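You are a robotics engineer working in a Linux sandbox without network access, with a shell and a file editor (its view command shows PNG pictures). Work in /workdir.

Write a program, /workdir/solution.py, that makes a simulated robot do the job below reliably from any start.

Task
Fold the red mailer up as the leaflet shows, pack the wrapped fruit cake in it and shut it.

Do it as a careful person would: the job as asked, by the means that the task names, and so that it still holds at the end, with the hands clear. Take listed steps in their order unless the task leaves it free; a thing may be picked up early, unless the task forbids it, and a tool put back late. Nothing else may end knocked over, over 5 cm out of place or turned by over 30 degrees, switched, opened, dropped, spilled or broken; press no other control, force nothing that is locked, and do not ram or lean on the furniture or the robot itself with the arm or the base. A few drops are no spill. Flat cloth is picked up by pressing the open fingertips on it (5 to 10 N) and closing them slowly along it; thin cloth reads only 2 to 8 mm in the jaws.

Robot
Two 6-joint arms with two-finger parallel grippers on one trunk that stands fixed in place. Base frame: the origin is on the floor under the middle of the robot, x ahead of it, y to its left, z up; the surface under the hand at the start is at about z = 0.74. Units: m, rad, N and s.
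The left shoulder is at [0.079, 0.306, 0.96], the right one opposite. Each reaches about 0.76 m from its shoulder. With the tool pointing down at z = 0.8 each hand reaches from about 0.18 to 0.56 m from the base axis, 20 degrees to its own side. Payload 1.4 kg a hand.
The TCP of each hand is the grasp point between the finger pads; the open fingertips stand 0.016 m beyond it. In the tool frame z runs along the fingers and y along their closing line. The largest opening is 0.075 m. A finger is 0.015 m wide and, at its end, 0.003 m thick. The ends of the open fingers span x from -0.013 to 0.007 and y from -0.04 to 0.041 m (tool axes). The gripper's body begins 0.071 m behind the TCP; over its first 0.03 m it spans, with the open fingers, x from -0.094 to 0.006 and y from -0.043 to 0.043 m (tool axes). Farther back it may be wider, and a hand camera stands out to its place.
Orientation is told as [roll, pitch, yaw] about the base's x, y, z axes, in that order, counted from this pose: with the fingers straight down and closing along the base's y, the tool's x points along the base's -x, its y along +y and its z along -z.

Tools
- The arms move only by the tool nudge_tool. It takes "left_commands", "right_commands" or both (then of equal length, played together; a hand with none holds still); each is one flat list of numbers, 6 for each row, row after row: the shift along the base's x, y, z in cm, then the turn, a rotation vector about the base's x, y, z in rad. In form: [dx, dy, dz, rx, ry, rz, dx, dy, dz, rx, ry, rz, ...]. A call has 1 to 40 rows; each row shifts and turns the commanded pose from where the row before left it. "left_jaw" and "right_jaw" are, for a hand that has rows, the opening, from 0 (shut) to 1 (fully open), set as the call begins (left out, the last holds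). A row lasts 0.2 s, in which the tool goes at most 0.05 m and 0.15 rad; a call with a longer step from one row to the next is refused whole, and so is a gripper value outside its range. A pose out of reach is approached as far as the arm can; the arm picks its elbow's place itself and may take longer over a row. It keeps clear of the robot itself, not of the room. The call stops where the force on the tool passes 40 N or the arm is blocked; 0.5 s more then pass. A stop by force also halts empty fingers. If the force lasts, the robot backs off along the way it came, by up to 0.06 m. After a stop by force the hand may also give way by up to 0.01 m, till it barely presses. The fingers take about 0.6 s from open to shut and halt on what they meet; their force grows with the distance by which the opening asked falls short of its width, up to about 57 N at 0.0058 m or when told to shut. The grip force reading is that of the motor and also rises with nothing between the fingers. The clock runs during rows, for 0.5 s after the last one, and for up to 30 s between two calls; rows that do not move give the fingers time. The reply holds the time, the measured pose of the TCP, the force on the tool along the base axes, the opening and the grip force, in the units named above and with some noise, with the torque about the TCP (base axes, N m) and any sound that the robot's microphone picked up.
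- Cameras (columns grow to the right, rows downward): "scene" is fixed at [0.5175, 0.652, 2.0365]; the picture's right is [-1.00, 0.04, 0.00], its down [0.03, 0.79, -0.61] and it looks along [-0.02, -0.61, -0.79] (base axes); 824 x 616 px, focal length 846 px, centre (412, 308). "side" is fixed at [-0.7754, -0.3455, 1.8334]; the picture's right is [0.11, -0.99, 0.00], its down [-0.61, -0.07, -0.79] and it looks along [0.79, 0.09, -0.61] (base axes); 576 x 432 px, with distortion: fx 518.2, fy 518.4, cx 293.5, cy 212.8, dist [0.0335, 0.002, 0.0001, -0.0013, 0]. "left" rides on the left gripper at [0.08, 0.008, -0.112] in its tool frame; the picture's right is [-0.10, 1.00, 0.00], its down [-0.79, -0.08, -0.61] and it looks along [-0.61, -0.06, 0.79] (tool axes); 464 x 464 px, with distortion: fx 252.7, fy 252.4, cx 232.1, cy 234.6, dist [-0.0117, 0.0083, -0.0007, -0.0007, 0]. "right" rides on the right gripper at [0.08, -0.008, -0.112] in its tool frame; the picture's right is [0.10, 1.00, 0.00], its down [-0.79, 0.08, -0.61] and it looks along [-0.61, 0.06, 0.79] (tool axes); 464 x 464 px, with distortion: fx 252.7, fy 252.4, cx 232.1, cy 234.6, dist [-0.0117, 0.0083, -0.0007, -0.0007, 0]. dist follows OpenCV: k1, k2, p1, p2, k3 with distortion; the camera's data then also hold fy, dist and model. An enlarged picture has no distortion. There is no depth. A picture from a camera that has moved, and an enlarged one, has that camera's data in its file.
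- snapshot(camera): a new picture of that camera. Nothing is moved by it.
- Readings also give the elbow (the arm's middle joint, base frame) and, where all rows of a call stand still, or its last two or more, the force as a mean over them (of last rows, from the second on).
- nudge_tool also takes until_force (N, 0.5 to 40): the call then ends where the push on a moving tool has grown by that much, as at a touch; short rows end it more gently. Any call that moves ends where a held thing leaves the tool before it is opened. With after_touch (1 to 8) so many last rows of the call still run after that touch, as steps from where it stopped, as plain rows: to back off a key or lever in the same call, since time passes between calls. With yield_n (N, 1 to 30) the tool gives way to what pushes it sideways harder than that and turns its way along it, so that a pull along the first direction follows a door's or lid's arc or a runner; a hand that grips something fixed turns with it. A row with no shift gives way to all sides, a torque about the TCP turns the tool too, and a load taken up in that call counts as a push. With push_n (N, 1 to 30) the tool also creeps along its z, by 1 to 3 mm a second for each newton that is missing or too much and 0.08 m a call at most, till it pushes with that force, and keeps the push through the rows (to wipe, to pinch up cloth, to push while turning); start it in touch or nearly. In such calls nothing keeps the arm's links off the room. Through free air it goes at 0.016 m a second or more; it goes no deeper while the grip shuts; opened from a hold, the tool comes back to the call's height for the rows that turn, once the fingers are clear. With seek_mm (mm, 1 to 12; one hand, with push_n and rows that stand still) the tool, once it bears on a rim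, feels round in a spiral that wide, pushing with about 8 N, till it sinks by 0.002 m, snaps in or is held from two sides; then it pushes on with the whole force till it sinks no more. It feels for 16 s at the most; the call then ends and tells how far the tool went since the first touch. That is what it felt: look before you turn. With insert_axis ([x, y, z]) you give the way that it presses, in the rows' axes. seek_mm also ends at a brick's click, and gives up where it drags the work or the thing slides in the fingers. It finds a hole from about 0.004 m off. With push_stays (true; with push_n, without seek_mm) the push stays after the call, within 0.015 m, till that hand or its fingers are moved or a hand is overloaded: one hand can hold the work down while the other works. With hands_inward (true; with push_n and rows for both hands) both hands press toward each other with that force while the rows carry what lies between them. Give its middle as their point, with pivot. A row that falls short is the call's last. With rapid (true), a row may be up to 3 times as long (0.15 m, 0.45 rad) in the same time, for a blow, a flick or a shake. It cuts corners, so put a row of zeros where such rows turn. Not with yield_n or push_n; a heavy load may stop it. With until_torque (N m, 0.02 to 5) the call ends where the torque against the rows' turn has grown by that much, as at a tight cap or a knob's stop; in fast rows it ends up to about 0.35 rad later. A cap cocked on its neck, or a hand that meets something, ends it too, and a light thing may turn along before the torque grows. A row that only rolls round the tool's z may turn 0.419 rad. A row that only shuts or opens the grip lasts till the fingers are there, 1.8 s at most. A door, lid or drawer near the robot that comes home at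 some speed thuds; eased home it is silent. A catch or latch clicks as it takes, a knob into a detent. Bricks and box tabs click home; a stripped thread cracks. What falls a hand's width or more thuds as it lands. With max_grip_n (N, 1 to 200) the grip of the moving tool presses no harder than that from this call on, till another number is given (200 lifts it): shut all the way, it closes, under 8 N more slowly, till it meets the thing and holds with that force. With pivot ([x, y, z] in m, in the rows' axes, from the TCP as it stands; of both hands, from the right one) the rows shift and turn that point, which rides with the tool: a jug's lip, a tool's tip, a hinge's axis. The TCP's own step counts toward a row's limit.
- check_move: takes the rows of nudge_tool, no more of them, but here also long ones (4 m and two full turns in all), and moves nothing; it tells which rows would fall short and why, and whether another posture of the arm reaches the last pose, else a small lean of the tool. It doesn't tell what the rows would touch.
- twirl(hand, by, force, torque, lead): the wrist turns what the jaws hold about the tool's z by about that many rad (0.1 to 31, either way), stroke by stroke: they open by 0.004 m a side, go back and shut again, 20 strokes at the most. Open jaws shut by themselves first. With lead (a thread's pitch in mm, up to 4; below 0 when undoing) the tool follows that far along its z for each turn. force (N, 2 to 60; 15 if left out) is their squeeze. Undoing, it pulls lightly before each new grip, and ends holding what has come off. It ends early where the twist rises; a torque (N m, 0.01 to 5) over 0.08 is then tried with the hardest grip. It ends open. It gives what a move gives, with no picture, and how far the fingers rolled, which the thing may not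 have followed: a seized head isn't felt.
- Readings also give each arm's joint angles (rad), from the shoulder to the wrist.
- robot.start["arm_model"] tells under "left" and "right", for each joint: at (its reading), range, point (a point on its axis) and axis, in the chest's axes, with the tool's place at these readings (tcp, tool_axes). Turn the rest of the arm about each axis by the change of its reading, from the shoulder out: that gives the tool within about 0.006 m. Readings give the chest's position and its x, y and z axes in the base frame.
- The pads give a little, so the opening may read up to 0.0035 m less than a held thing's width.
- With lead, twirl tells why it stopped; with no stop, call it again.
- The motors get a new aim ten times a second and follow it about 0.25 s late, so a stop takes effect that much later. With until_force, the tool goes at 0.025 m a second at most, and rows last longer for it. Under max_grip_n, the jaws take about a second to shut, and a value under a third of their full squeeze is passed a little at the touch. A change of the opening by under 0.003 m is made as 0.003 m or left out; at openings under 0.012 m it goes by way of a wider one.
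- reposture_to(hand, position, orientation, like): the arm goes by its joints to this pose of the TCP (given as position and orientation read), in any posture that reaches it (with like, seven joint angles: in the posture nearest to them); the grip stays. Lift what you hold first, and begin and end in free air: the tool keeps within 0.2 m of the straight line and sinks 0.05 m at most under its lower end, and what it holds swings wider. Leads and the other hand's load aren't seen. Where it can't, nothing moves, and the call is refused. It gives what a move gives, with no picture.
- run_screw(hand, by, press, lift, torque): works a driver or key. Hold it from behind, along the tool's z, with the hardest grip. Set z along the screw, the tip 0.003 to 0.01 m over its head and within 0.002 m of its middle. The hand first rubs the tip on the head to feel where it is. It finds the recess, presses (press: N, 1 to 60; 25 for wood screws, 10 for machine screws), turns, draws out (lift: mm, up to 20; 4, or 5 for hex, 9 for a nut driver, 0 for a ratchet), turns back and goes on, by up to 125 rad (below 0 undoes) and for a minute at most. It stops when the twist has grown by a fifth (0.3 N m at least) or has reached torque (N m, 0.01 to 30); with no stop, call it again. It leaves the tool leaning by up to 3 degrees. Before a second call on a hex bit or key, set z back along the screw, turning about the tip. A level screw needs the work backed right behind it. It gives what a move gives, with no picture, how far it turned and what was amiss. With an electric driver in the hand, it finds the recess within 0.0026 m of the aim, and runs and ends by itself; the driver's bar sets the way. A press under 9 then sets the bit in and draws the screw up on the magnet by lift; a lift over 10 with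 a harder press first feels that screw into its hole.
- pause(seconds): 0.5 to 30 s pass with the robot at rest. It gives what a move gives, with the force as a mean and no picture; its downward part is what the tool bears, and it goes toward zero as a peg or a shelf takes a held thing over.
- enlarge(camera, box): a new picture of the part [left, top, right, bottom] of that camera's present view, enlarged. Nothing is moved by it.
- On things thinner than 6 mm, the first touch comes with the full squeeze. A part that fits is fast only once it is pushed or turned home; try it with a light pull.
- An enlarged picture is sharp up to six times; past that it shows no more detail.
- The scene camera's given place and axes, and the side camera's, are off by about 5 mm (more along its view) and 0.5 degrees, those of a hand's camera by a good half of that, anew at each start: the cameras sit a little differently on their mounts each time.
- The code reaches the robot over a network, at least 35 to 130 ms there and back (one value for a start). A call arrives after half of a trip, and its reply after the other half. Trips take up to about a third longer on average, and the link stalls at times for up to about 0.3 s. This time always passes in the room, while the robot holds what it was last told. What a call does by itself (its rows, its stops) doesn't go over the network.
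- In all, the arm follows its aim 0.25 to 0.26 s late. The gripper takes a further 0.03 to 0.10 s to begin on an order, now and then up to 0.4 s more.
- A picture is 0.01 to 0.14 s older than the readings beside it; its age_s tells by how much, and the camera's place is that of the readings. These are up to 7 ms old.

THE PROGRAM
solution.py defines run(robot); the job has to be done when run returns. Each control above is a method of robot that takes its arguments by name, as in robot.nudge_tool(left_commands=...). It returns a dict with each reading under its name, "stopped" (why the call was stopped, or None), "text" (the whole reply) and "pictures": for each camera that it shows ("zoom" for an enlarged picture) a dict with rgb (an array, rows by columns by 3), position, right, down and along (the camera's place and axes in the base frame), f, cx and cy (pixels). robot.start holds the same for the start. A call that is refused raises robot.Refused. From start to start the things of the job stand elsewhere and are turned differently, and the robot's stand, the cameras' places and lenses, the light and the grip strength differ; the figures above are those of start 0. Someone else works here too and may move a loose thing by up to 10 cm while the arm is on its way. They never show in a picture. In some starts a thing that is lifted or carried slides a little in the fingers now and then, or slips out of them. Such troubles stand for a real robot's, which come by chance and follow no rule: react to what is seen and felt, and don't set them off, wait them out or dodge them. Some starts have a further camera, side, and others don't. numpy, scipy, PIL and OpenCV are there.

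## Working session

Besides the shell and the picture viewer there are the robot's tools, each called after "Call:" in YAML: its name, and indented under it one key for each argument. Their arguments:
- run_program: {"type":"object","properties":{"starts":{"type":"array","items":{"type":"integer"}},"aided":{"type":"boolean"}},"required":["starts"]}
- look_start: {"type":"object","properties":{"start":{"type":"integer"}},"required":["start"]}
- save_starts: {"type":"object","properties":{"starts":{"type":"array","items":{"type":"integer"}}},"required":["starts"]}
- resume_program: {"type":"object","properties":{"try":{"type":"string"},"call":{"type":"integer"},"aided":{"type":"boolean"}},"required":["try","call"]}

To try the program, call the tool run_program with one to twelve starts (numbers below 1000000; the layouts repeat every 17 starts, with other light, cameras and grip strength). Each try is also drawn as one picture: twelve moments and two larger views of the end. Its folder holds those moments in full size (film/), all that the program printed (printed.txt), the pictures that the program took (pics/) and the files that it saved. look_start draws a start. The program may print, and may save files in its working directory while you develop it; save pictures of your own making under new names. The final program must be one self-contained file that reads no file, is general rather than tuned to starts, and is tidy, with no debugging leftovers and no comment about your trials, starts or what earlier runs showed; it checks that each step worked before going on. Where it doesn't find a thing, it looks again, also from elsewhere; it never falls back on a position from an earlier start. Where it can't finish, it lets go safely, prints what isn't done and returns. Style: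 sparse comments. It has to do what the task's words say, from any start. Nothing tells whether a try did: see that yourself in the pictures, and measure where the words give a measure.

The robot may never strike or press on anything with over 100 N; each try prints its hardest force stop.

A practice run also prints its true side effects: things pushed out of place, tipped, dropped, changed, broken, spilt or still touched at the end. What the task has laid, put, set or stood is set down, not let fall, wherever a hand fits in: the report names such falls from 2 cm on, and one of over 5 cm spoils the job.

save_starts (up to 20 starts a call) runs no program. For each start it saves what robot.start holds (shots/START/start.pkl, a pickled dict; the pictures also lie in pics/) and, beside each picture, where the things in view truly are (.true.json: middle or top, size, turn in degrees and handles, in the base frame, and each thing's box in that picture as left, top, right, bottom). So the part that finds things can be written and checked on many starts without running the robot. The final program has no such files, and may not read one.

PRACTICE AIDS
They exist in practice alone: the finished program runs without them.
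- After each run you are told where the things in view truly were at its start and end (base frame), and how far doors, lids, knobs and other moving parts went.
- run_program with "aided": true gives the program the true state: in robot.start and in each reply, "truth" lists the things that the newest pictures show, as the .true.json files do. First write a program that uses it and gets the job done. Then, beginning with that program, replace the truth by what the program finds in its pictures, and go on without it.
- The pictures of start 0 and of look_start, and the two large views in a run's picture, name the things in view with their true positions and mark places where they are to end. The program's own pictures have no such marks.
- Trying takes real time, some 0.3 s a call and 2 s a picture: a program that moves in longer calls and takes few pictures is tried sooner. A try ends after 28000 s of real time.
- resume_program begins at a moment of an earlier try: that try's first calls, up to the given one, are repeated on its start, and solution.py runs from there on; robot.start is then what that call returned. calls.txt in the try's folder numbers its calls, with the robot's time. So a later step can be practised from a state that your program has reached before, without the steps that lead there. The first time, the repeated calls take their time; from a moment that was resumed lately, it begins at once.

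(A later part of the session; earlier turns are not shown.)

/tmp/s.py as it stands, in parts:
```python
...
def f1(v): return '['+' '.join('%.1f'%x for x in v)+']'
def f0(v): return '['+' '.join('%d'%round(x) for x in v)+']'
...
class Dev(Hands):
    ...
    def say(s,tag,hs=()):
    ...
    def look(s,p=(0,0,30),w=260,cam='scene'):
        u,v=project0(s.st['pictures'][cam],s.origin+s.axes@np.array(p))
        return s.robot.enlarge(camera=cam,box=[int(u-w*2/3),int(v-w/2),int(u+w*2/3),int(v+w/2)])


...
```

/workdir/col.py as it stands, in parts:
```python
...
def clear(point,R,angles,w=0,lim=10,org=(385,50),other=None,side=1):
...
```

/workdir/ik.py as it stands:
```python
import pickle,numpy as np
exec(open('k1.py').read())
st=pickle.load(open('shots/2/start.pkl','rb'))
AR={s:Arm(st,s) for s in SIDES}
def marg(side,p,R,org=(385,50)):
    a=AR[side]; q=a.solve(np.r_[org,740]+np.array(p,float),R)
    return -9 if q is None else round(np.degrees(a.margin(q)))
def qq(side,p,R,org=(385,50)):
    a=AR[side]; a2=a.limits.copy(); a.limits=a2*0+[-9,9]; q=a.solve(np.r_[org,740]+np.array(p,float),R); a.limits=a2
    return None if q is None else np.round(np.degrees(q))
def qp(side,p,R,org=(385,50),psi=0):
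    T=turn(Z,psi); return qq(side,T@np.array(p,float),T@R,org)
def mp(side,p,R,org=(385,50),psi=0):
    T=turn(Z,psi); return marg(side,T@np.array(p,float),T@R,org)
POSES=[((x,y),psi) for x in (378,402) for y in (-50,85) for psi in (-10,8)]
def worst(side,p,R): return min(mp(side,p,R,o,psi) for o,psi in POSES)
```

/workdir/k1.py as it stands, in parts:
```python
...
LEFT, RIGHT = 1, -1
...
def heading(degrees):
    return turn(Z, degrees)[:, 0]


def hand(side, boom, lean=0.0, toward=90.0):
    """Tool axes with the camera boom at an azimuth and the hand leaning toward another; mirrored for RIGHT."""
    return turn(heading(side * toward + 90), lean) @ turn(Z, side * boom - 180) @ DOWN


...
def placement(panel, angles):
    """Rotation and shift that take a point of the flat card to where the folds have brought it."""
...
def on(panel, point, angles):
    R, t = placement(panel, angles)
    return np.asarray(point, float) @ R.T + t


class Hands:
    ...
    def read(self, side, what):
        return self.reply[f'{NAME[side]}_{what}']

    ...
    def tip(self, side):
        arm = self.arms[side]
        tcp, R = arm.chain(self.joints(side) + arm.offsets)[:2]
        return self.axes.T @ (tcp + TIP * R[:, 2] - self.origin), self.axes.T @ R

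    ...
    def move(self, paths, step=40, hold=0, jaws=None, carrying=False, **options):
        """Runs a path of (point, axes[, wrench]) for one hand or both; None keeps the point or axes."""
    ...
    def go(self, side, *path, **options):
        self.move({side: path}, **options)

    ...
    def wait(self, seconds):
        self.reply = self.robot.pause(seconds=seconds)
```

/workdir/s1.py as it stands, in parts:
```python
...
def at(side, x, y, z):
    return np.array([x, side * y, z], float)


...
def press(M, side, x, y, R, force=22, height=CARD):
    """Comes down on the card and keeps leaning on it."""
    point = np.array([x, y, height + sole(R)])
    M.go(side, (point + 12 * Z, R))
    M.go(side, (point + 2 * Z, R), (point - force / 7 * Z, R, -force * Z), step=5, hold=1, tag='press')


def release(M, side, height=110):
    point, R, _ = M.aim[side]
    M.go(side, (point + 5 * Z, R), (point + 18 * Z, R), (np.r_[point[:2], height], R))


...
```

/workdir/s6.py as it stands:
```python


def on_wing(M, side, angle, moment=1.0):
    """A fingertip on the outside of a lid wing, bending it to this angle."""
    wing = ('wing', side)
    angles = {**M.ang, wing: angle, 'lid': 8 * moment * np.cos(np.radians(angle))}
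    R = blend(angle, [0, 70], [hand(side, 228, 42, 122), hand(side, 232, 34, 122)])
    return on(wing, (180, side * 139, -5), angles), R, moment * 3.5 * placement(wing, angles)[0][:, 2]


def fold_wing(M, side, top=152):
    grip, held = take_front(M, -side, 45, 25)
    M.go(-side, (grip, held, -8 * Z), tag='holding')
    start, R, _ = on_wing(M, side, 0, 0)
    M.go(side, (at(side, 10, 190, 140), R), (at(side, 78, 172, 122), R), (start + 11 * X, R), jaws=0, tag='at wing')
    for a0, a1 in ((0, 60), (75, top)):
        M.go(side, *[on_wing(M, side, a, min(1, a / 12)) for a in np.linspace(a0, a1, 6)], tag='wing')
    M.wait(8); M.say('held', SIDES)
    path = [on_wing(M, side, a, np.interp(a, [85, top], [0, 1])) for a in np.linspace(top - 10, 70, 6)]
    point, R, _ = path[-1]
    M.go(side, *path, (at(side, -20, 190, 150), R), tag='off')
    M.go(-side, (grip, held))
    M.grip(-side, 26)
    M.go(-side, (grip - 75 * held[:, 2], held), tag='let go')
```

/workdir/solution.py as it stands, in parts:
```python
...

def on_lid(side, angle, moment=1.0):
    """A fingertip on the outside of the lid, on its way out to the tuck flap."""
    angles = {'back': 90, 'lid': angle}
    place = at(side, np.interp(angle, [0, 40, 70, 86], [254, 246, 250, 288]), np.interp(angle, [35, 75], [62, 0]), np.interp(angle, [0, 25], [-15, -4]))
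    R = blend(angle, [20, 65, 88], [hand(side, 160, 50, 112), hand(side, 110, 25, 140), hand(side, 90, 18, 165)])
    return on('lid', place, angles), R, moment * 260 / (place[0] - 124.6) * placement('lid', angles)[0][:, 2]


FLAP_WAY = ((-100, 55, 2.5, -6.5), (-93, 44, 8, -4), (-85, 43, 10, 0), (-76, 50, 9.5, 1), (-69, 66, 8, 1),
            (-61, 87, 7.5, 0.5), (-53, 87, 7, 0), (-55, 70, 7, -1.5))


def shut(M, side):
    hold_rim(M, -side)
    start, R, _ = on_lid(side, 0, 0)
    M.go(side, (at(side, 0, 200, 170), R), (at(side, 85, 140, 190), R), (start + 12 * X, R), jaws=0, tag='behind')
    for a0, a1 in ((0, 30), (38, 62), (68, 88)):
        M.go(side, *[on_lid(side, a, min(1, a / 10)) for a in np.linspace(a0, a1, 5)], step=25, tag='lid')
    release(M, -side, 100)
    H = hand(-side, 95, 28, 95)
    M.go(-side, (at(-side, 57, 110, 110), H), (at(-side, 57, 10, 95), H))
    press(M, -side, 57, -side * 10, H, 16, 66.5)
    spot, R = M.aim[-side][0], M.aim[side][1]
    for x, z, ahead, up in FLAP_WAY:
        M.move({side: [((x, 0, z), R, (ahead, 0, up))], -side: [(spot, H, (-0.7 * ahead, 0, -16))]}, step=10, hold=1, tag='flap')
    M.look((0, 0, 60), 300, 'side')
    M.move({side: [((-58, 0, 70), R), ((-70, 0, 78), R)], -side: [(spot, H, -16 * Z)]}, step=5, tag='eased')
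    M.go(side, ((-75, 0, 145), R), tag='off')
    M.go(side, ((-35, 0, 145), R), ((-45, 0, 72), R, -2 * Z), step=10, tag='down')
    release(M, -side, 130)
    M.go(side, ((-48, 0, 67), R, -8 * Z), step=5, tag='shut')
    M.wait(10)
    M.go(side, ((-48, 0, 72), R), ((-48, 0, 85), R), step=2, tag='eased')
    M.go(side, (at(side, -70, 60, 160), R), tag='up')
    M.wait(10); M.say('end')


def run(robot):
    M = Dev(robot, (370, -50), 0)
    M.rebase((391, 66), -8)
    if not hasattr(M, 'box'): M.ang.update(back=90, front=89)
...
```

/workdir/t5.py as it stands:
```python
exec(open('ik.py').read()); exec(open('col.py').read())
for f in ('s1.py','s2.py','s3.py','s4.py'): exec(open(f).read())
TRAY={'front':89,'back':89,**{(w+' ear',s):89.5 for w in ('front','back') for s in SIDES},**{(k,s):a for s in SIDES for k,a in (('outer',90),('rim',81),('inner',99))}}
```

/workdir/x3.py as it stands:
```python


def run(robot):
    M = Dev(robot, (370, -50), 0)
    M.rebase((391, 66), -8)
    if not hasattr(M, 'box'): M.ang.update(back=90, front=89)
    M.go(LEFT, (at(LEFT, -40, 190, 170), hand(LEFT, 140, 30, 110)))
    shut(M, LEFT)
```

Call:
resume_program:
  try: "058_start2"
  call: 201
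  aided: true

```text
start 2: the program crashed; ended at 503 s after 18 calls; force stops 0; side effects: cake box lid is still touched; picture: runs/061_start2/film.png
truly, at the start (base frame, m): red mailer middle [0.37, -0.065, 0.741], turned -117.0 degrees; wrapped fruit cake middle [0.632, 0.167, 0.759], turned 20.0 degrees; red mailer inside top [0.374, -0.066, 0.743], turned -117.0 degrees; red mailer left front ear middle [0.35, 0.095, 0.741], turned to -0.0 degrees (shut 90.0, open 0.0); red mailer right outer wall middle [0.306, -0.189, 0.741], turned to 0.0 degrees (shut 90.0, open 0.0); red mailer right front ear middle [0.228, -0.14, 0.741], turned to -0.0 degrees (shut 90.0, open 0.0); red mailer right wall top middle [0.29, -0.22, 0.741], turned to 0.0 degrees (shut 90.0, open 0.0); red mailer front wall middle [0.288, -0.022, 0.741], turned to 0.0 degrees (shut 90.0, open 0.0); red mailer right inner wall middle [0.275, -0.25, 0.741], turned to 0.0 degrees (shut 90.0, open 0.0); red mailer right back ear middle [0.391, -0.224, 0.741], turned to 0.0 degrees (shut 90.0, open 0.0); red mailer left outer wall middle [0.435, 0.06, 0.741], turned to 0.0 degrees (shut 90.0, open 0.0); red mailer left wall top middle [0.451, 0.091, 0.741], turned to 0.0 degrees (shut 90.0, open 0.0); red mailer back wall middle [0.453, -0.107, 0.741], turned to -0.0 degrees (shut 90.0, open 0.0); red mailer left inner wall middle [0.466, 0.121, 0.741], turned to 0.0 degrees (shut 90.0, open 0.0); red mailer right lid wing middle [0.48, -0.256, 0.741], turned to 0.0 degrees (shut 90.0, open 0.0); red mailer lid middle [0.534, -0.149, 0.741], turned to -0.0 degrees (shut 90.0, open 0.0)
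truly, at the end (base frame, m): red mailer middle [0.39, 0.073, 0.741], turned -100.0 degrees; wrapped fruit cake middle [0.393, 0.072, 0.762], turned -99.0 degrees; red mailer back wall middle [0.45, 0.063, 0.773], turned to 91.2 degrees (shut 90.0, open 0.0); red mailer lid middle [0.39, 0.073, 0.806], turned to 87.7 degrees (shut 90.0, open 0.0); red mailer tuck flap middle [0.305, 0.088, 0.798], turned to 19.8 degrees (shut 90.0, open 0.0); red mailer front wall middle [0.33, 0.083, 0.773], turned to 91.1 degrees (shut 90.0, open 0.0); red mailer right lid wing middle [0.372, -0.021, 0.782], turned to 92.1 degrees (shut 90.0, open 0.0); red mailer right wall top middle [0.372, -0.031, 0.805], turned to 82.3 degrees (shut 90.0, open 0.0); red mailer right back ear middle [0.405, -0.036, 0.771], turned to 89.6 degrees (shut 90.0, open 0.0); red mailer right inner wall middle [0.372, -0.027, 0.774], turned to 97.0 degrees (shut 90.0, open 0.0); red mailer right outer wall middle [0.371, -0.034, 0.773], turned to 89.6 degrees (shut 90.0, open 0.0); red mailer right front ear middle [0.339, -0.025, 0.771], turned to 89.6 degrees (shut 90.0, open 0.0); red mailer left wall top middle [0.408, 0.177, 0.805], turned to 80.7 degrees (shut 90.0, open 0.0); red mailer left lid wing middle [0.405, 0.169, 0.782], turned to 89.0 degrees (shut 90.0, open 0.0); red mailer left inner wall middle [0.407, 0.173, 0.775], turned to 98.6 degrees (shut 90.0, open 0.0); red mailer left outer wall middle [0.408, 0.18, 0.773], turned to 89.6 degrees (shut 90.0, open 0.0)
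truly, parts that move: red mailer left front ear turns from 90 (shut) to 0 (open) degrees: -0 at the start, -0 to -0 on the way, -0 at the end; red mailer right outer wall turns from 90 (shut) to 0 (open) degrees: 0 at the start, 0 to 90.4 on the way, 89.6 at the end; red mailer right front ear turns from 90 (shut) to 0 (open) degrees: -0 at the start, -0 to 90 on the way, 89.6 at the end; red mailer right wall top turns from 90 (shut) to 0 (open) degrees: 0 at the start, 0 to 82.3 on the way, 82.3 at the end; red mailer front wall turns from 90 (shut) to 0 (open) degrees: 0 at the start, 0 to 91.2 on the way, 91.1 at the end; red mailer right inner wall turns from 90 (shut) to 0 (open) degrees: 0 at the start, 0 to 97.2 on the way, 97 at the end; red mailer right back ear turns from 90 (shut) to 0 (open) degrees: 0 at the start, 0 to 90 on the way, 89.6 at the end; red mailer left outer wall turns from 90 (shut) to 0 (open) degrees: 0 at the start, 0 to 89.6 on the way, 89.6 at the end
press r[-3 -111 61] e[-3 -6 -4] F[-1 -4 25] w0.0/40 box[0 0 1] -0/0 Lr=81 Li=99 Lo=90 Lw=88 fr=91 Rw=92 Rr=82 Ro=90 Rfe=90 Ri=97 Rbe=90 ba=89
behind l[92 60 193] e[2 -2 -1] F[-2 0 -2] w0.0/40
lid l[9 60 175] e[4 -2 1] F[2 1 2] w0.0/40 li=27 ba=91 fl=2
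lid l[-43 19 128] e[3 -1 0] F[1 0 2] w0.0/40 li=58
lid l[-97 -3 78] e[5 -3 2] F[0 0 1] w0.0/40 li=84
press r[55 -13 65] e[-2 -3 -2] F[-2 -2 18] w0.0/40 li=88
flap l[-99 -1 55] e[1 -1 0] F[0 0 6] w0.0/40 r[52 -11 65] e[-5 -1 -2] F[0 -1 19] w0.0/40 fl=16
flap l[-92 1 45] e[1 1 1] F[-7 -2 6] w0.0/40 r[49 -11 65] e[-8 -1 -2] F[2 -2 19] w0.0/40 fl=35
flap l[-85 2 45] e[0 2 2] F[-9 -1 4] w0.0/40 r[49 -11 65] e[-8 -1 -2] F[4 -4 21] w0.0/40 box[1 0 1] -0/0 fl=43
flap l[-80 3 49] e[-4 3 -1] F[-9 -1 2] w0.0/40 r[49 -11 65] e[-8 -1 -2] F[3 -3 20] w0.0/40
flap l[-46 -4 76] e[23 -4 10] F[1 -1 0] w0.0/40 r[49 -11 64] e[-8 -1 -3] F[3 -2 21] w0.0/40 fl=20
TROUBLE flap an arm fell short of its aim l[-41 -5 86] e[0 0 0] F[1 0 -1] w0.0/40 r[49 -11 64] e[0 0 0] F[1 -3 19] w0.0/40 <left hand out of reach, approached as far as the arm can: row 2 (row 2: the arm would meet the other arm; short by 0.003 m and 0.0 rad)>
Traceback (most recent call last):
  File "solution.py", line 649, in run
    shut(M, LEFT)
    ~~~~^^^^^^^^^
  File "solution.py", line 631, in shut
    M.move({side: [((x, 0, z), R, (ahead, 0, up))], -side: [(spot, H, (-0.7 * ahead, 0, -16))]}, step=10, hold=1, tag='flap')
    ~~~~~~^^^^^^^^^^^^^^^^^^^^^^^^^^^^^^^^^^^^^^^^^^^^^^^^^^^^^^^^^^^^^^^^^^^^^^^^^^^^^^^^^^^^^^^^^^^^^^^^^^^^^^^^^^^^^^^^^^^
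  File "solution.py", line 285, in move
    try: Hands.move(s,paths,**k)
         ~~~~~~~~~~^^^^^^^^^^^^^
  File "solution.py", line 241, in move
    raise Trouble(self.reply['stopped'] or 'an arm fell short of its aim')
<run_path>.Trouble: an arm fell short of its aim
```

```bash
cd /workdir
cat > t6.py <<'E'
exec(open('t5.py').read()); exec(open('s7.py').read())
W={**TRAY,('wing',1):90,('wing',-1):90}
def gp(side,lid,flap,al,sg,y=70):
    A={**W,'lid':lid,'flap':flap}; Q=placement('flap',A)[0]
    z=-np.array([np.sin(np.radians(al)),side*np.cos(np.radians(al)),0]); yy=sg*side*Z; x=np.cross(yy,z)
    return on('flap',(262,side*y,1.5),A),Q@np.c_[x,yy,z],A
for side in (1,-1):
 for sg in (1,-1):
  for lid in (-10,5,20):
    for al in (20,35,50,65):
        print(side,sg,lid,al,np.round(gp(side,lid,0,al,sg)[1][:,0],1),[worst(side,*gp(side,lid,f,al,sg)[:2]) for f in (0,30,60,90,115)])
E
python3 t6.py
```

```text
1 1 -10 20 [ 0.2 -0.3  0.9] [-9, -9, 5, 5, -9]
1 1 -10 35 [ 0.2 -0.6  0.8] [-9, -9, 7, 9, -9]
1 1 -10 50 [ 0.1 -0.8  0.6] [-9, -9, 6, 7, -9]
1 1 -10 65 [ 0.1 -0.9  0.4] [-9, -9, 2, 6, -9]
1 1 5 20 [-0.1 -0.3  0.9] [-9, -9, 7, -9, -9]
1 1 5 35 [-0.1 -0.6  0.8] [-9, -9, 13, -9, -9]
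1 1 5 50 [-0.  -0.8  0.6] [-9, -9, 12, -9, -9]
1 1 5 65 [-0.  -0.9  0.4] [-9, -9, 7, -9, -9]
1 1 20 20 [-0.3 -0.3  0.9] [-9, 2, -9, -9, -9]
1 1 20 35 [-0.3 -0.6  0.8] [-9, 4, -9, -9, -9]
1 1 20 50 [-0.2 -0.8  0.6] [-9, 2, -9, -9, -9]
1 1 20 65 [-0.1 -0.9  0.4] [-9, -9, -9, -9, -9]
1 -1 -10 20 [-0.2  0.3 -0.9] [-9, -9, -9, 4, -9]
1 -1 -10 35 [-0.2  0.6 -0.8] [-9, 18, 19, 3, -9]
1 -1 -10 50 [-0.1  0.8 -0.6] [-9, 28, 28, 5, -9]
1 -1 -10 65 [-0.1  0.9 -0.4] [-9, 35, 34, 11, -9]
1 -1 5 20 [ 0.1  0.3 -0.9] [-9, -9, -9, -9, -9]
1 -1 5 35 [ 0.1  0.6 -0.8] [12, 17, 10, -9, -9]
1 -1 5 50 [ 0.   0.8 -0.6] [16, 28, 11, -9, -9]
1 -1 5 65 [ 0.   0.9 -0.4] [13, 35, 16, -9, -9]
1 -1 20 20 [ 0.3  0.3 -0.9] [-9, -9, -9, -9, -9]
1 -1 20 35 [ 0.3  0.6 -0.8] [16, 15, -9, -9, -9]
1 -1 20 50 [ 0.2  0.8 -0.6] [28, 18, -9, -9, -9]
1 -1 20 65 [ 0.1  0.9 -0.4] [36, 25, 1, -9, -9]
-1 1 -10 20 [0.2 0.3 0.9] [-9, -9, 1, 10, -9]
-1 1 -10 35 [0.2 0.6 0.8] [-9, -9, 3, 7, -9]
-1 1 -10 50 [0.1 0.8 0.6] [-9, -9, 2, 5, -9]
-1 1 -10 65 [0.1 0.9 0.4] [-9, -9, -9, 7, -9]
-1 1 5 20 [-0.1  0.3  0.9] [-9, -9, 10, -9, -9]
-1 1 5 35 [-0.1  0.6  0.8] [-9, -9, 11, -9, -9]
-1 1 5 50 [-0.   0.8  0.6] [-9, -9, 8, -9, -9]
-1 1 5 65 [-0.   0.9  0.4] [-9, -9, 3, -9, -9]
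-1 1 20 20 [-0.3  0.3  0.9] [-9, -9, -9, -9, -9]
-1 1 20 35 [-0.3  0.6  0.8] [-9, 0, -9, -9, -9]
-1 1 20 50 [-0.2  0.8  0.6] [-9, -9, -9, -9, -9]
-1 1 20 65 [-0.1  0.9  0.4] [-9, -9, -9, -9, -9]
-1 -1 -10 20 [-0.2 -0.3 -0.9] [-9, 17, 15, 1, -9]
-1 -1 -10 35 [-0.2 -0.6 -0.8] [-9, 29, 27, 2, -9]
-1 -1 -10 50 [-0.1 -0.8 -0.6] [-9, 36, 30, 6, -9]
-1 -1 -10 65 [-0.1 -0.9 -0.4] [-9, 38, 38, 13, -9]
-1 -1 5 20 [ 0.1 -0.3 -0.9] [18, 16, 13, -9, -9]
-1 -1 5 35 [ 0.1 -0.6 -0.8] [23, 29, 11, -9, -9]
-1 -1 5 50 [ 0.  -0.8 -0.6] [22, 36, 14, -9, -9]
-1 -1 5 65 [ 0.  -0.9 -0.4] [11, 42, 21, -9, -9]
-1 -1 20 20 [ 0.3 -0.3 -0.9] [16, 13, -9, -9, -9]
-1 -1 20 35 [ 0.3 -0.6 -0.8] [30, 15, -9, -9, -9]
-1 -1 20 50 [ 0.2 -0.8 -0.6] [37, 21, -9, -9, -9]
-1 -1 20 65 [ 0.1 -0.9 -0.4] [44, 29, 5, -9, -9]
```

```bash
cd /workdir && cat > t6.py <<'E'
exec(open('t5.py').read()); exec(open('s7.py').read())
W={**TRAY,('wing',1):90,('wing',-1):90}
def gp(side,lid,flap,al,y=55,x=268):
    A={**W,'lid':lid,'flap':flap}; Q=placement('flap',A)[0]
    z=-np.array([np.sin(np.radians(al)),side*np.cos(np.radians(al)),0]); yy=-side*Z; xx=np.cross(yy,z)
    return on('flap',(x,side*y,1.5),A),Q@np.c_[xx,yy,z],A
o=(np.array([0,-105,69.]),hand(RIGHT,180,34,100))
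for al in (55,65,75,90):
    print(al,[worst(1,*gp(1,l,t-l,al)[:2]) for l,t in ((-5,20),(0,20),(0,30),(-5,50),(-20,70),(-32,80),(-22,90),(-42,70),(10,70))])
for al in (65,75):
  for l,t in ((0,20),(-32,80),(10,70)):
    p,R,A=gp(1,l,t-l,al); print(p.round(),clear(p,R,A,3,other=o,lim=15),qq(1,p,R))
p,R,A=gp(1,0,20,70); print([worst(1,p-d*R[:,2],R) for d in (20,40,50)])
p,R,A=gp(1,5,60,70); print([worst(1,p-d*R[:,2],R) for d in (20,40,50)])
def fp(l,f,y=-25): 
    A={**W,'lid':l,'flap':f}; return on('flap',(278,y,-4),A),A
for c in ((90,32,110),(90,32,130),(90,40,140),(100,45,150),(90,25,150)):
    R=hand(1,*c); print(c)
    for l,f in ((0,62),(20,70),(40,78),(55,90),(60,108),(70,104)):
        p,A=fp(l,f); print('   ',p.round(),worst(1,p,R),clear(p,R,A,other=o))
E
python3 t6.py
```

```text
55 [33, 33, 33, 30, 18, 5, -9, 24, 8]
65 [37, 37, 37, 35, 21, 9, -9, 27, 11]
75 [30, 32, 42, 40, 25, 13, -9, 31, 14]
90 [8, 10, 27, 45, 30, 19, -9, 34, 21]
[ 57.  55. 207.] flap 0@0-36 [ 26.  12.  99.  41.  76. -65.]
[103.  55. 169.] flap 0@0-36; L wing 12@54-60 [ 32.  27. 148. -75.  97. -84.]
[ 21.  55. 191.] flap 0@0-36 [ 42.  -1. 158. -47. 105. -76.]
[ 57.  55. 207.] flap 0@0-33 [ 31.  16.  93.  47.  86. -61.]
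[103.  55. 169.] flap 0@0-33 [ 38.  28. 144. -70. 112. -83.]
[ 21.  55. 191.] flap 0@0-33 [ 48.   2. 153. -41. 120. -72.]
[33, 30, 28]
[16, 14, 14]
(90, 32, 110)
    [ 37. -25. 205.] 32 flap 0@0-0
    [-10. -25. 183.] 45 flap 0@0-0
    [-45. -25. 146.] 52 flap 0@0-0
    [-58. -25. 110.] 45 flap 0@0-0
    [-52. -25.  94.] 44 lid 6@39-42; flap 0@0-3
    [-58. -25.  74.] 41 front 6@0-0; lid 3@39-42; flap 0@0-3
(90, 32, 130)
    [ 37. -25. 205.] 42 flap 0@0-0
    [-10. -25. 183.] 50 flap 1@0-0
    [-45. -25. 146.] 46 flap 1@0-0
    [-58. -25. 110.] 38 flap 1@0-0
    [-52. -25.  94.] 38 flap 1@0-0
    [-58. -25.  74.] 34 front 6@0-0; lid 10@36-39; flap 1@0-0
(90, 40, 140)
    [ 37. -25. 205.] 56 flap 0@0-3
    [-10. -25. 183.] 47 flap 0@0-0
    [-45. -25. 146.] 35 flap 1@0-0
    [-58. -25. 110.] 28 flap 1@0-0
    [-52. -25.  94.] 27 flap 1@0-0
    [-58. -25.  74.] 25 front 6@0-0; flap 1@0-0
(100, 45, 150)
    [ 37. -25. 205.] 54 flap 0@0-6
    [-10. -25. 183.] 42 flap 0@0-0
    [-45. -25. 146.] 31 flap 1@0-0
    [-58. -25. 110.] 25 flap 1@0-0
    [-52. -25.  94.] 24 flap 2@0-0
    [-58. -25.  74.] 21 front 5@0-0; flap 2@0-0
(90, 25, 150)
    [ 37. -25. 205.] 20 flap 1@0-0
    [-10. -25. 183.] 31 flap 2@0-0
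    [-45. -25. 146.] 40 flap 2@0-0
    [-58. -25. 110.] 45 flap 1@0-0
    [-52. -25.  94.] 44 flap 1@0-0
    [-58. -25.  74.] 41 front 7@0-0; flap 1@0-0
```

```bash
cd /workdir && cat > s7.py <<'E'


def hold_rim(M, side):
    R = hand(side, 180, 34, 100)
    M.go(side, (at(side, -20, 150, 130), R), (at(side, 0, 112, 90), R), jaws=0, max_grip_n=200)
    press(M, side, 0, side * 105, R, 24, 66.5)


def flap_grip(side, lid, flap, strain=0.0):
    """The tuck flap's free edge between the fingers."""
    angles = {'back': 90, 'lid': lid, 'flap': flap}
    into, across = -at(side, *heading(18)), -side * Z
    R = placement('flap', angles)[0] @ np.c_[np.cross(across, into), across, into]
    return on('flap', at(side, 268, 55, 1.5), angles), R, strain * np.r_[-3.6 * placement('lid', angles)[0][:, 2], -0.2 * Y]


def crease_flap(M, side, top=114):
    grip, R, _ = flap_grip(side, M.ang.get('lid', 0), 20)
    M.go(side, (at(side, -20, 130, 250), R), (grip - 45 * R[:, 2], R), jaws=64, tag='over flap')
    M.go(side, (grip, R), hold=1)
    M.grip(side, 0, 35); M.say('gripped', [side])
    M.go(side, *[flap_grip(side, *w) for w in ((-5, 50, 0.6), (-12, 75, 1), (-24, 95, 1), (-36, top, 1))], hold=2, tag='creased')
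    M.wait(5)
    M.go(side, *[flap_grip(side, *w) for w in ((-27, 100, 0.6), (-15, 80, 0.2), (0, 62, -0.3), (12, 60, -0.3), (0, 60, 0))], step=20, tag='relaxed')
    M.grip(side, 50)
    grip, R, _ = M.aim[side]
    M.go(side, (grip - 55 * R[:, 2], R), tag='let go')


def on_flap(side, lid, flap, strain=1.0, reach=38):
    """A fingertip on the outside of the tuck flap, with the force that holds flap and lid at these angles."""
    angles = {'back': 90, 'lid': lid, 'flap': flap}
    along, _, normal = placement('flap', angles)[0].T
    square = np.interp(flap, [52, 102], [0, 280]) / reach
    drag = (220 - square * (reach + 119 * np.cos(np.radians(flap)))) / 119
    return on('flap', at(side, 243.6 + reach, -25, -4.5), angles), hand(side, 90, 32, 130), strain * (square * normal + drag * along)


def shut(M, side):
    hold_rim(M, -side)
    crease_flap(M, side)
    lid, flap = M.ang.get('lid', 0), M.ang.get('flap', 60)
    start, R, _ = on_flap(side, lid, flap, 0)
    M.go(side, (start + (-40, side * 40, 45), R), (start + (5, 0, 22), R), jaws=0, max_grip_n=200)
    M.go(side, (start, R), step=15, tag='on flap')
    spot, H, down = M.aim[-side]
    for way in (((lid + 8, 70), (22, 74), (33, 78)), ((44, 84), (52, 95)), ((57, 107), (59, 111)), ((64, 110), (68, 108))):
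        path = [on_flap(side, *w) for w in way]
        M.move({side: path, -side: [(spot, H, down[:3] - 0.5 * path[-1][2][0] * X)]}, step=12, hold=1, tag='flap')
    M.look((0, 0, 60), 300, 'side')
    point = M.aim[side][0]
    M.move({side: [(point + (-3, 0, 0), R), (point + (-16, 0, 6), R)], -side: [(spot, H, down)]}, step=5, tag='eased')
    M.go(side, (at(side, -75, 0, 145), R), tag='off')
    M.go(side, (at(side, -35, 0, 145), R), (at(side, -45, 0, 74), R, -2 * Z), step=10, tag='down')
    release(M, -side, 130)
    M.go(side, (at(side, -48, 0, 69), R, -8 * Z), step=5, tag='shut')
    M.wait(10)
    M.go(side, (at(side, -48, 0, 74), R), (at(side, -48, 0, 87), R), step=2, tag='eased')
    M.go(side, (at(side, -70, 60, 160), R), tag='up')
    M.wait(10); M.say('end')
E
sh b.sh s1.py s2.py s3.py s4.py s5.py s6.py s7.py x3.py && python3 fake.py 2 | tail -20 | cut -c1-100
cat > t6.py <<'E'
exec(open('t5.py').read()); exec(open('s7.py').read())
print(flap_grip(1,0,20)[1].round(2), worst(1,*flap_grip(1,0,20)[:2]))
E
python3 t6.py
```

```text
press r[-6 -141 33] e[-6 -36 -33] F[0 0 -1] w65.0/0 ba=90 fr=89
over flap l[39 69 247] e[0 0 0] F[0 0 1] w64.0/0
gripped l[53 55 207] e[0 0 0] F[0 0 1] w65.0/0
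creased l[107 56 163] e[0 1 -3] F[0 0 1] w65.0/0
relaxed l[40 55 196] e[0 0 0] F[0 0 1] w65.0/0
let go l[-5 72 222] e[0 0 0] F[0 0 1] w65.0/0
on flap l[32 -25 208] e[0 0 0] F[0 0 1] w65.0/0
flap l[-41 -22 154] e[0 3 -3] F[0 0 1] w65.0/0 r[-9 -141 33] e[-9 -36 -33] F[0 0 -1] w65.0/0
flap l[-48 -22 112] e[10 3 3] F[0 0 1] w65.0/0 r[-15 -141 33] e[-15 -36 -33] F[0 0 -1] w65.0/0
flap l[-37 -22 96] e[16 3 6] F[0 0 1] w65.0/0 r[-18 -141 32] e[-18 -36 -33] F[0 0 -1] w65.0/0
flap l[-39 -23 80] e[19 2 9] F[0 0 1] w65.0/0 r[-18 -141 32] e[-18 -36 -33] F[0 0 -1] w65.0/0
eased l[-73 -25 78] e[0 0 0] F[0 0 1] w65.0/0 r[-6 -141 33] e[-6 -36 -33] F[0 0 -1] w65.0/0
off l[-75 0 145] e[0 0 0] F[0 0 1] w65.0/0
down l[-48 2 72] e[-3 2 -2] F[0 0 1] w65.0/0
shut l[-61 7 60] e[-13 7 -9] F[0 0 1] w65.0/0
eased l[-48 0 87] e[0 0 0] F[0 0 1] w65.0/0
up l[-70 60 160] e[0 0 0] F[0 0 1] w65.0/0
end
[[ 0.11  0.94  0.33]
 [ 0.95  0.   -0.31]
 [-0.29  0.34 -0.89]] 37
```

Call:
resume_program:
  try: "058_start2"
  call: 201
  aided: true

```text
start 2: the program ran to its end; ended at 545 s after 28 calls; force stops 0; side effects: none; picture: runs/062_start2/film.png
truly, at the start (base frame, m): red mailer middle [0.37, -0.065, 0.741], turned -117.0 degrees; wrapped fruit cake middle [0.632, 0.167, 0.759], turned 20.0 degrees; red mailer inside top [0.374, -0.066, 0.743], turned -117.0 degrees; red mailer left front ear middle [0.35, 0.095, 0.741], turned to -0.0 degrees (shut 90.0, open 0.0); red mailer right outer wall middle [0.306, -0.189, 0.741], turned to 0.0 degrees (shut 90.0, open 0.0); red mailer right front ear middle [0.228, -0.14, 0.741], turned to -0.0 degrees (shut 90.0, open 0.0); red mailer right wall top middle [0.29, -0.22, 0.741], turned to 0.0 degrees (shut 90.0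, open 0.0); red mailer front wall middle [0.288, -0.022, 0.741], turned to 0.0 degrees (shut 90.0, open 0.0); red mailer right inner wall middle [0.275, -0.25, 0.741], turned to 0.0 degrees (shut 90.0, open 0.0); red mailer right back ear middle [0.391, -0.224, 0.741], turned to 0.0 degrees (shut 90.0, open 0.0); red mailer left outer wall middle [0.435, 0.06, 0.741], turned to 0.0 degrees (shut 90.0, open 0.0); red mailer left wall top middle [0.451, 0.091, 0.741], turned to 0.0 degrees (shut 90.0, open 0.0); red mailer back wall middle [0.453, -0.107, 0.741], turned to -0.0 degrees (shut 90.0, open 0.0); red mailer left inner wall middle [0.466, 0.121, 0.741], turned to 0.0 degrees (shut 90.0, open 0.0); red mailer right lid wing middle [0.48, -0.256, 0.741], turned to 0.0 degrees (shut 90.0, open 0.0); red mailer lid middle [0.534, -0.149, 0.741], turned to -0.0 degrees (shut 90.0, open 0.0)
truly, at the end (base frame, m): red mailer middle [0.391, 0.074, 0.741], turned -100.0 degrees; wrapped fruit cake middle [0.394, 0.072, 0.762], turned -100.0 degrees; red mailer inside top [0.395, 0.073, 0.743], turned -100.0 degrees; red mailer right lid wing middle [0.409, -0.028, 0.865], turned to 92.1 degrees (shut 90.0, open 0.0); red mailer right wall top middle [0.372, -0.03, 0.805], turned to 82.2 degrees (shut 90.0, open 0.0); red mailer right inner wall middle [0.372, -0.026, 0.774], turned to 97.1 degrees (shut 90.0, open 0.0); red mailer right outer wall middle [0.371, -0.033, 0.773], turned to 89.6 degrees (shut 90.0, open 0.0); red mailer right front ear middle [0.339, -0.024, 0.771], turned to 89.6 degrees (shut 90.0, open 0.0); red mailer right back ear middle [0.405, -0.036, 0.771], turned to 89.6 degrees (shut 90.0, open 0.0); red mailer left lid wing middle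 [0.444, 0.163, 0.865], turned to 87.9 degrees (shut 90.0, open 0.0); red mailer tuck flap middle [0.424, 0.067, 0.936], turned to 64.8 degrees (shut 90.0, open 0.0); red mailer lid middle [0.45, 0.063, 0.864], turned to -0.2 degrees (shut 90.0, open 0.0); red mailer left wall top middle [0.41, 0.177, 0.805], turned to 80.7 degrees (shut 90.0, open 0.0); red mailer front wall middle [0.33, 0.085, 0.773], turned to 90.4 degrees (shut 90.0, open 0.0); red mailer left inner wall middle [0.409, 0.173, 0.775], turned to 98.6 degrees (shut 90.0, open 0.0); red mailer left outer wall middle [0.41, 0.18, 0.773], turned to 89.6 degrees (shut 90.0, open 0.0)
truly, parts that move: red mailer left front ear turns from 90 (shut) to 0 (open) degrees: -0 at the start, -0 to -0 on the way, -0 at the end; red mailer right outer wall turns from 90 (shut) to 0 (open) degrees: 0 at the start, 0 to 90.4 on the way, 89.6 at the end; red mailer right front ear turns from 90 (shut) to 0 (open) degrees: -0 at the start, -0 to 90 on the way, 89.6 at the end; red mailer right wall top turns from 90 (shut) to 0 (open) degrees: 0 at the start, 0 to 82.2 on the way, 82.2 at the end; red mailer front wall turns from 90 (shut) to 0 (open) degrees: 0 at the start, 0 to 90.9 on the way, 90.4 at the end; red mailer right inner wall turns from 90 (shut) to 0 (open) degrees: 0 at the start, 0 to 97.2 on the way, 97.1 at the end; red mailer right back ear turns from 90 (shut) to 0 (open) degrees: 0 at the start, 0 to 90 on the way, 89.6 at the end; red mailer left outer wall turns from 90 (shut) to 0 (open) degrees: 0 at the start, 0 to 89.6 on the way, 89.6 at the end
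press r[-3 -113 59] e[-3 -8 -6] F[0 -3 24] w0.0/41 box[0 0 1] -0/0 Lr=81 Li=99 Lo=90 Lw=88 fr=91 Rw=92 Rr=82 Ro=90 Rfe=90 Ri=97 Rbe=90 ba=89
over flap l[42 69 246] e[0 0 -1] F[-2 0 -2] w64.3/0
gripped l[52 55 205] e[-4 0 -2] F[0 0 1] w2.2/34 box[1 0 1] -0/0 li=3 fl=14
creased l[109 55 167] e[2 0 1] F[-4 2 2] w2.2/34 li=-28 ba=84 fl=111
relaxed l[41 55 193] e[0 0 -2] F[1 1 0] w2.2/33 box[2 0 2] -0/0 li=-2 ba=91 fl=61
let go l[-5 70 222] e[0 -2 0] F[0 0 1] w49.9/0 box[2 0 1] -0/0
on flap l[37 -27 208] e[1 -2 0] F[0 0 1] w0.0/43
flap l[-33 -26 157] e[8 -1 1] F[2 0 2] w0.0/44 r[-3 -112 60] e[-3 -7 -6] F[0 -4 23] w0.0/40 li=19 fl=90
flap l[-47 -22 113] e[11 3 4] F[1 0 2] w0.0/43 r[-4 -112 59] e[-4 -7 -6] F[1 -4 23] w0.0/40 li=0 fl=65
flap l[-36 -23 96] e[17 2 6] F[0 0 0] w0.0/43 r[-6 -113 58] e[-6 -8 -8] F[2 -5 24] w0.0/41
flap l[-38 -24 81] e[20 1 9] F[0 -1 0] w0.0/43 r[-6 -113 59] e[-6 -8 -7] F[3 -5 24] w0.0/40
eased l[-71 -26 78] e[2 -1 1] F[2 0 0] w0.0/43 r[-2 -112 60] e[-2 -7 -5] F[0 -4 24] w0.0/40
off l[-74 1 146] e[1 1 1] F[-1 0 0] w0.0/43
down l[-46 1 72] e[-1 1 -2] F[1 0 1] w0.0/43 box[2 1 1] -0/0
shut l[-56 4 61] e[-8 4 -8] F[1 -1 1] w0.0/43
eased l[-46 -1 87] e[2 -1 0] F[0 0 -2] w0.0/43
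up l[-69 60 158] e[1 0 -2] F[0 -1 -1] w0.0/43
end
```

```bash
cd /workdir
python3 - <<'E'
s=open('s7.py').read()
a=s.index("    for way in (((lid + 8"); b=s.index("    M.look((0, 0, 60), 300, 'side')")
s=s[:a]+'''    for way in ((lid + 3, 68), (lid + 8, 70), (14, 72), (22, 74), (33, 78), (44, 84), (52, 95), (57, 107), (59, 111), (64, 110), (68, 108)):
        path = [on_flap(side, *way)]
        M.move({side: path, -side: [(spot, H, down[:3] - 0.5 * path[-1][2][0] * X)]}, step=6, hold=1)
        Q, t = placement('flap', M.ang); print(way, '%.0f %.0f' % (M.ang.get('lid', 0), M.ang.get('flap', 0)), f1(Q.T @ (M.tip(side)[0] - t) - (243.6, 0, 0)), f0(M.tip(side)[0] - M.aim[side][0]), f1(path[0][2]))
'''+s[b:]
open('s7.py','w').write(s)
E
sh b.sh s1.py s2.py s3.py s4.py s5.py s6.py s7.py x3.py && python3 fake.py 2 | tail -5 | cut -c1-100
```

```text
down l[-48 2 72] e[-3 2 -2] F[0 0 1] w65.0/0
shut l[-61 7 60] e[-13 7 -9] F[0 0 1] w65.0/0
eased l[-48 0 87] e[0 0 0] F[0 0 1] w65.0/0
up l[-70 60 160] e[0 0 0] F[0 0 1] w65.0/0
end
```

Call:
resume_program:
  try: "058_start2"
  call: 201
  aided: true

```text
start 2: the program ran to its end; ended at 554 s after 35 calls; force stops 0; side effects: none; picture: runs/063_start2/film.png
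truly, at the start (base frame, m): red mailer middle [0.37, -0.065, 0.741], turned -117.0 degrees; wrapped fruit cake middle [0.632, 0.167, 0.759], turned 20.0 degrees; red mailer inside top [0.374, -0.066, 0.743], turned -117.0 degrees; red mailer left front ear middle [0.35, 0.095, 0.741], turned to -0.0 degrees (shut 90.0, open 0.0); red mailer right outer wall middle [0.306, -0.189, 0.741], turned to 0.0 degrees (shut 90.0, open 0.0); red mailer right front ear middle [0.228, -0.14, 0.741], turned to -0.0 degrees (shut 90.0, open 0.0); red mailer right wall top middle [0.29, -0.22, 0.741], turned to 0.0 degrees (shut 90.0, open 0.0); red mailer front wall middle [0.288, -0.022, 0.741], turned to 0.0 degrees (shut 90.0, open 0.0); red mailer right inner wall middle [0.275, -0.25, 0.741], turned to 0.0 degrees (shut 90.0, open 0.0); red mailer right back ear middle [0.391, -0.224, 0.741], turned to 0.0 degrees (shut 90.0, open 0.0); red mailer left outer wall middle [0.435, 0.06, 0.741], turned to 0.0 degrees (shut 90.0, open 0.0); red mailer left wall top middle [0.451, 0.091, 0.741], turned to 0.0 degrees (shut 90.0, open 0.0); red mailer back wall middle [0.453, -0.107, 0.741], turned to -0.0 degrees (shut 90.0, open 0.0); red mailer left inner wall middle [0.466, 0.121, 0.741], turned to 0.0 degrees (shut 90.0, open 0.0); red mailer right lid wing middle [0.48, -0.256, 0.741], turned to 0.0 degrees (shut 90.0, open 0.0); red mailer lid middle [0.534, -0.149, 0.741], turned to -0.0 degrees (shut 90.0, open 0.0)
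truly, at the end (base frame, m): red mailer middle [0.391, 0.074, 0.741], turned -100.0 degrees; wrapped fruit cake middle [0.394, 0.073, 0.762], turned -100.0 degrees; red mailer inside top [0.395, 0.073, 0.743], turned -100.0 degrees; red mailer right lid wing middle [0.41, -0.028, 0.865], turned to 92.1 degrees (shut 90.0, open 0.0); red mailer right wall top middle [0.372, -0.03, 0.805], turned to 82.2 degrees (shut 90.0, open 0.0); red mailer right inner wall middle [0.372, -0.026, 0.774], turned to 97.1 degrees (shut 90.0, open 0.0); red mailer right outer wall middle [0.371, -0.033, 0.773], turned to 89.6 degrees (shut 90.0, open 0.0); red mailer right front ear middle [0.339, -0.024, 0.771], turned to 89.6 degrees (shut 90.0, open 0.0); red mailer right back ear middle [0.405, -0.036, 0.771], turned to 89.6 degrees (shut 90.0, open 0.0); red mailer left lid wing middle [0.445, 0.163, 0.865], turned to 87.9 degrees (shut 90.0, open 0.0); red mailer tuck flap middle [0.426, 0.067, 0.936], turned to 64.9 degrees (shut 90.0, open 0.0); red mailer lid middle [0.451, 0.063, 0.864], turned to -0.8 degrees (shut 90.0, open 0.0); red mailer left wall top middle [0.41, 0.177, 0.805], turned to 80.6 degrees (shut 90.0, open 0.0); red mailer front wall middle [0.331, 0.085, 0.773], turned to 90.6 degrees (shut 90.0, open 0.0); red mailer left inner wall middle [0.409, 0.173, 0.775], turned to 98.6 degrees (shut 90.0, open 0.0); red mailer back wall middle [0.451, 0.063, 0.773], turned to 90.8 degrees (shut 90.0, open 0.0)
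truly, parts that move: red mailer left front ear turns from 90 (shut) to 0 (open) degrees: -0 at the start, -0 to -0 on the way, -0 at the end; red mailer right outer wall turns from 90 (shut) to 0 (open) degrees: 0 at the start, 0 to 90.4 on the way, 89.6 at the end; red mailer right front ear turns from 90 (shut) to 0 (open) degrees: -0 at the start, -0 to 90 on the way, 89.6 at the end; red mailer right wall top turns from 90 (shut) to 0 (open) degrees: 0 at the start, 0 to 82.2 on the way, 82.2 at the end; red mailer front wall turns from 90 (shut) to 0 (open) degrees: 0 at the start, 0 to 90.9 on the way, 90.6 at the end; red mailer right inner wall turns from 90 (shut) to 0 (open) degrees: 0 at the start, 0 to 97.2 on the way, 97.1 at the end; red mailer right back ear turns from 90 (shut) to 0 (open) degrees: 0 at the start, 0 to 90 on the way, 89.6 at the end; red mailer left outer wall turns from 90 (shut) to 0 (open) degrees: 0 at the start, 0 to 89.6 on the way, 89.6 at the end
press r[-3 -113 60] e[-3 -8 -5] F[-1 -4 24] w0.0/40 box[0 0 1] -0/0 Lr=81 Li=99 Lo=90 Lw=88 fr=91 Rw=92 Rr=82 Ro=90 Rfe=90 Ri=97 Rbe=90 ba=89
over flap l[42 69 245] e[-1 0 -2] F[-2 1 -2] w64.3/0
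gripped l[53 55 205] e[-3 0 -2] F[0 0 1] w2.2/32 box[1 0 1] -0/0 li=3 fl=15
creased l[109 55 167] e[1 0 1] F[-3 2 2] w2.2/33 box[2 0 1] -0/0 li=-28 ba=84 fl=112
relaxed l[40 55 194] e[0 0 -2] F[0 1 0] w2.2/32 box[2 0 2] -0/0 li=-2 ba=91 fl=61
let go l[-6 70 221] e[-1 -2 -1] F[-1 1 -1] w49.9/0 box[2 0 1] -0/0
on flap l[36 -27 207] e[1 -2 -1] F[2 -1 1] w0.0/43
(1.3, 68) 2 66 [34.9 -25.7 -2.0] [-3 -1 -3] [-1.0 0.0 -2.1]
(6.3, 70) 6 67 [36.9 -26.1 -1.1] [-2 -1 -2] [-0.7 0.0 -2.6]
(14, 72) 12 70 [38.0 -25.7 0.2] [1 -1 -2] [-0.2 0.0 -2.9]
(22, 74) 15 78 [44.4 -25.6 0.4] [4 -1 -1] [0.4 0.0 -3.2]
(33, 78) -1 65 [76.3 -23.1 67.5] [4 2 -1] [1.5 0.0 -3.5]
(44, 84) -1 65 [77.8 -22.9 95.5] [4 2 -1] [3.0 0.0 -3.6]
(52, 95) -1 65 [66.9 -23.1 112.1] [11 2 2] [5.1 0.0 -3.8]
(57, 107) -1 65 [54.3 -23.6 119.0] [16 1 5] [6.6 0.0 -3.6]
(59, 111) -1 65 [49.4 -23.3 121.8] [17 2 6] [6.9 0.0 -3.4]
(64, 110) -1 65 [47.5 -24.4 129.7] [18 1 8] [7.1 0.0 -2.8]
(68, 108) -1 65 [45.5 -23.9 136.2] [20 1 9] [7.2 0.0 -2.3]
eased l[-72 -26 78] e[2 -1 0] F[1 -1 -1] w0.0/43 r[-3 -112 60] e[-3 -7 -5] F[1 -5 24] w0.0/40 box[2 1 1] -0/0 fl=65
off l[-74 0 142] e[1 0 -3] F[2 0 0] w0.0/43
down l[-46 1 72] e[-1 1 -2] F[1 0 0] w0.0/43
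shut l[-56 4 62] e[-8 4 -7] F[-1 1 0] w0.0/43
eased l[-46 -1 87] e[2 -1 0] F[-1 1 0] w0.0/43
up l[-68 59 159] e[2 -1 -1] F[1 0 -1] w0.0/43
end
```

```bash
cd /workdir
python3 - <<'E'
s=open('s7.py').read()
s=s[:s.index("def on_flap")]+'''def on_lid(side, angle, moment=1.0):
    """A fingertip on the outside of the lid."""
    angles = {'back': 90, 'lid': angle}
    point = on('lid', at(side, 226, -15, np.interp(angle, [0, 30], [-15, -4.5])), angles)
    return point, hand(side, 90, 32, 130), moment * 2.8 * placement('lid', angles)[0][:, 2]


def on_flap(side, lid, flap, strain=1.0, reach=31):
    """A fingertip on the outside of the tuck flap, with the force that holds flap and lid at these angles."""
    angles = {'back': 90, 'lid': lid, 'flap': flap}
    along, _, normal = placement('flap', angles)[0].T
    square = 5 * (flap - 57) / reach
    drag = (7 * (lid - 46) - square * (reach + 119 * np.cos(np.radians(flap)))) / 119
    return on('flap', at(side, 243.6 + reach, -15, -4.5), angles), hand(side, 90, 32, 130), strain * (square * normal + drag * along)


def shut(M, side):
    hold_rim(M, -side)
    crease_flap(M, side)
    start, R, _ = on_lid(side, min(0, M.ang.get('lid', 0)) - 5, 0)
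    M.go(side, ((20, side * 20, 250), R), ((start[0] - 10, start[1], 228), R), (start, R), jaws=0, max_grip_n=200, tag='behind')
    for a0, a1 in ((0, 30), (38, 62), (68, 85)):
        M.go(side, *[on_lid(side, a, min(1, a / 10)) for a in np.linspace(a0, a1, 5)], step=25, tag='lid')
    M.wait(8)
    M.go(side, *[on_lid(side, a, 0) for a in (75, 60, 45, 35)], step=15, tag='eased')
    lid, flap = M.ang.get('lid', 50), M.ang.get('flap', 60)
    start, R, _ = on_flap(side, lid, flap, 0)
    M.go(side, (start + (-8, 0, 30), R), (start + (-4, 0, 10), R))
    M.go(side, (start, R), step=15, tag='on flap')
    spot, H, down = M.aim[-side]
    for way in ((60, 70), (64, 80), (61, 90), (57, 100), (57, 108), (64, 108), (72, 105)):
        path = [on_flap(side, *way)]
        M.move({side: path, -side: [(spot, H, down[:3] - 0.5 * path[-1][2][0] * X)]}, step=6, hold=1)
        Q, t = placement('flap', M.ang); print(way, '%.0f %.0f' % (M.ang.get('lid', 0), M.ang.get('flap', 0)), f1(Q.T @ (M.tip(side)[0] - t) - (243.6, 0, 0)), f0(M.tip(side)[0] - M.aim[side][0]), f1(path[0][2]))
    M.look((0, 0, 60), 300, 'side')
    point = M.aim[side][0]
    M.move({side: [(point + (-3, 0, 0), R), (point + (-16, 0, 6), R)], -side: [(spot, H, down)]}, step=5, tag='eased')
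    M.go(side, (at(side, -75, 0, 135), R), tag='off')
    M.go(side, (at(side, -35, 0, 135), R), (at(side, -45, 0, 74), R, -2 * Z), step=10, tag='down')
    release(M, -side, 130)
    M.go(side, (at(side, -48, 0, 69), R, -8 * Z), step=5, tag='shut')
    M.wait(10)
    M.go(side, (at(side, -48, 0, 74), R), (at(side, -48, 0, 87), R), step=2, tag='eased')
    M.go(side, (at(side, -70, 60, 160), R), tag='up')
    M.wait(10); M.say('end')
'''
open('s7.py','w').write(s)
E
sh b.sh s1.py s2.py s3.py s4.py s5.py s6.py s7.py x3.py && python3 fake.py 2 | tail -5 | cut -c1-100
cat > t6.py <<'E'
exec(open('t5.py').read()); exec(open('s7.py').read())
W={**TRAY,('wing',1):90,('wing',-1):90}
o=(np.array([-10,-141,33.]),hand(RIGHT,180,34,100))
for a in (-8,0,10,20,30,50,70,85):
    p,R,_=on_lid(1,a); print(a,p.round(),worst(1,p,R),clear(p,R,{**W,'lid':max(a,0),'flap':63},other=o))
print(worst(1,(85,-15,228),R),worst(1,(20,20,250),R))
E
python3 t6.py
```

```text
down l[-48 2 72] e[-3 2 -2] F[0 0 1] w65.0/0
shut l[-61 7 60] e[-13 7 -9] F[0 0 1] w65.0/0
eased l[-48 0 87] e[0 0 0] F[0 0 1] w65.0/0
up l[-70 60 160] e[0 0 0] F[0 0 1] w65.0/0
end
-8 [ 92. -15. 163.] 43 lid 4@36-36; flap 4@36-39
0 [ 78. -15. 166.] 45 lid 0@15-24; flap 0@18-39
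10 [ 57. -15. 167.] 49 lid 0@15-24; flap 0@18-27
20 [ 36. -15. 163.] 52 lid 0@6-21; flap 0@18-24
30 [ 16. -15. 155.] 54 lid 0@0-18; flap 0@15-21
50 [-12. -15. 134.] 50 lid 0@0-9; flap 4@15-21
70 [-32. -15. 105.] 42 lid 0@0-3; flap 9@9-15
85 [-39. -15.  79.] 38 lid 0@0-0
28 36
```

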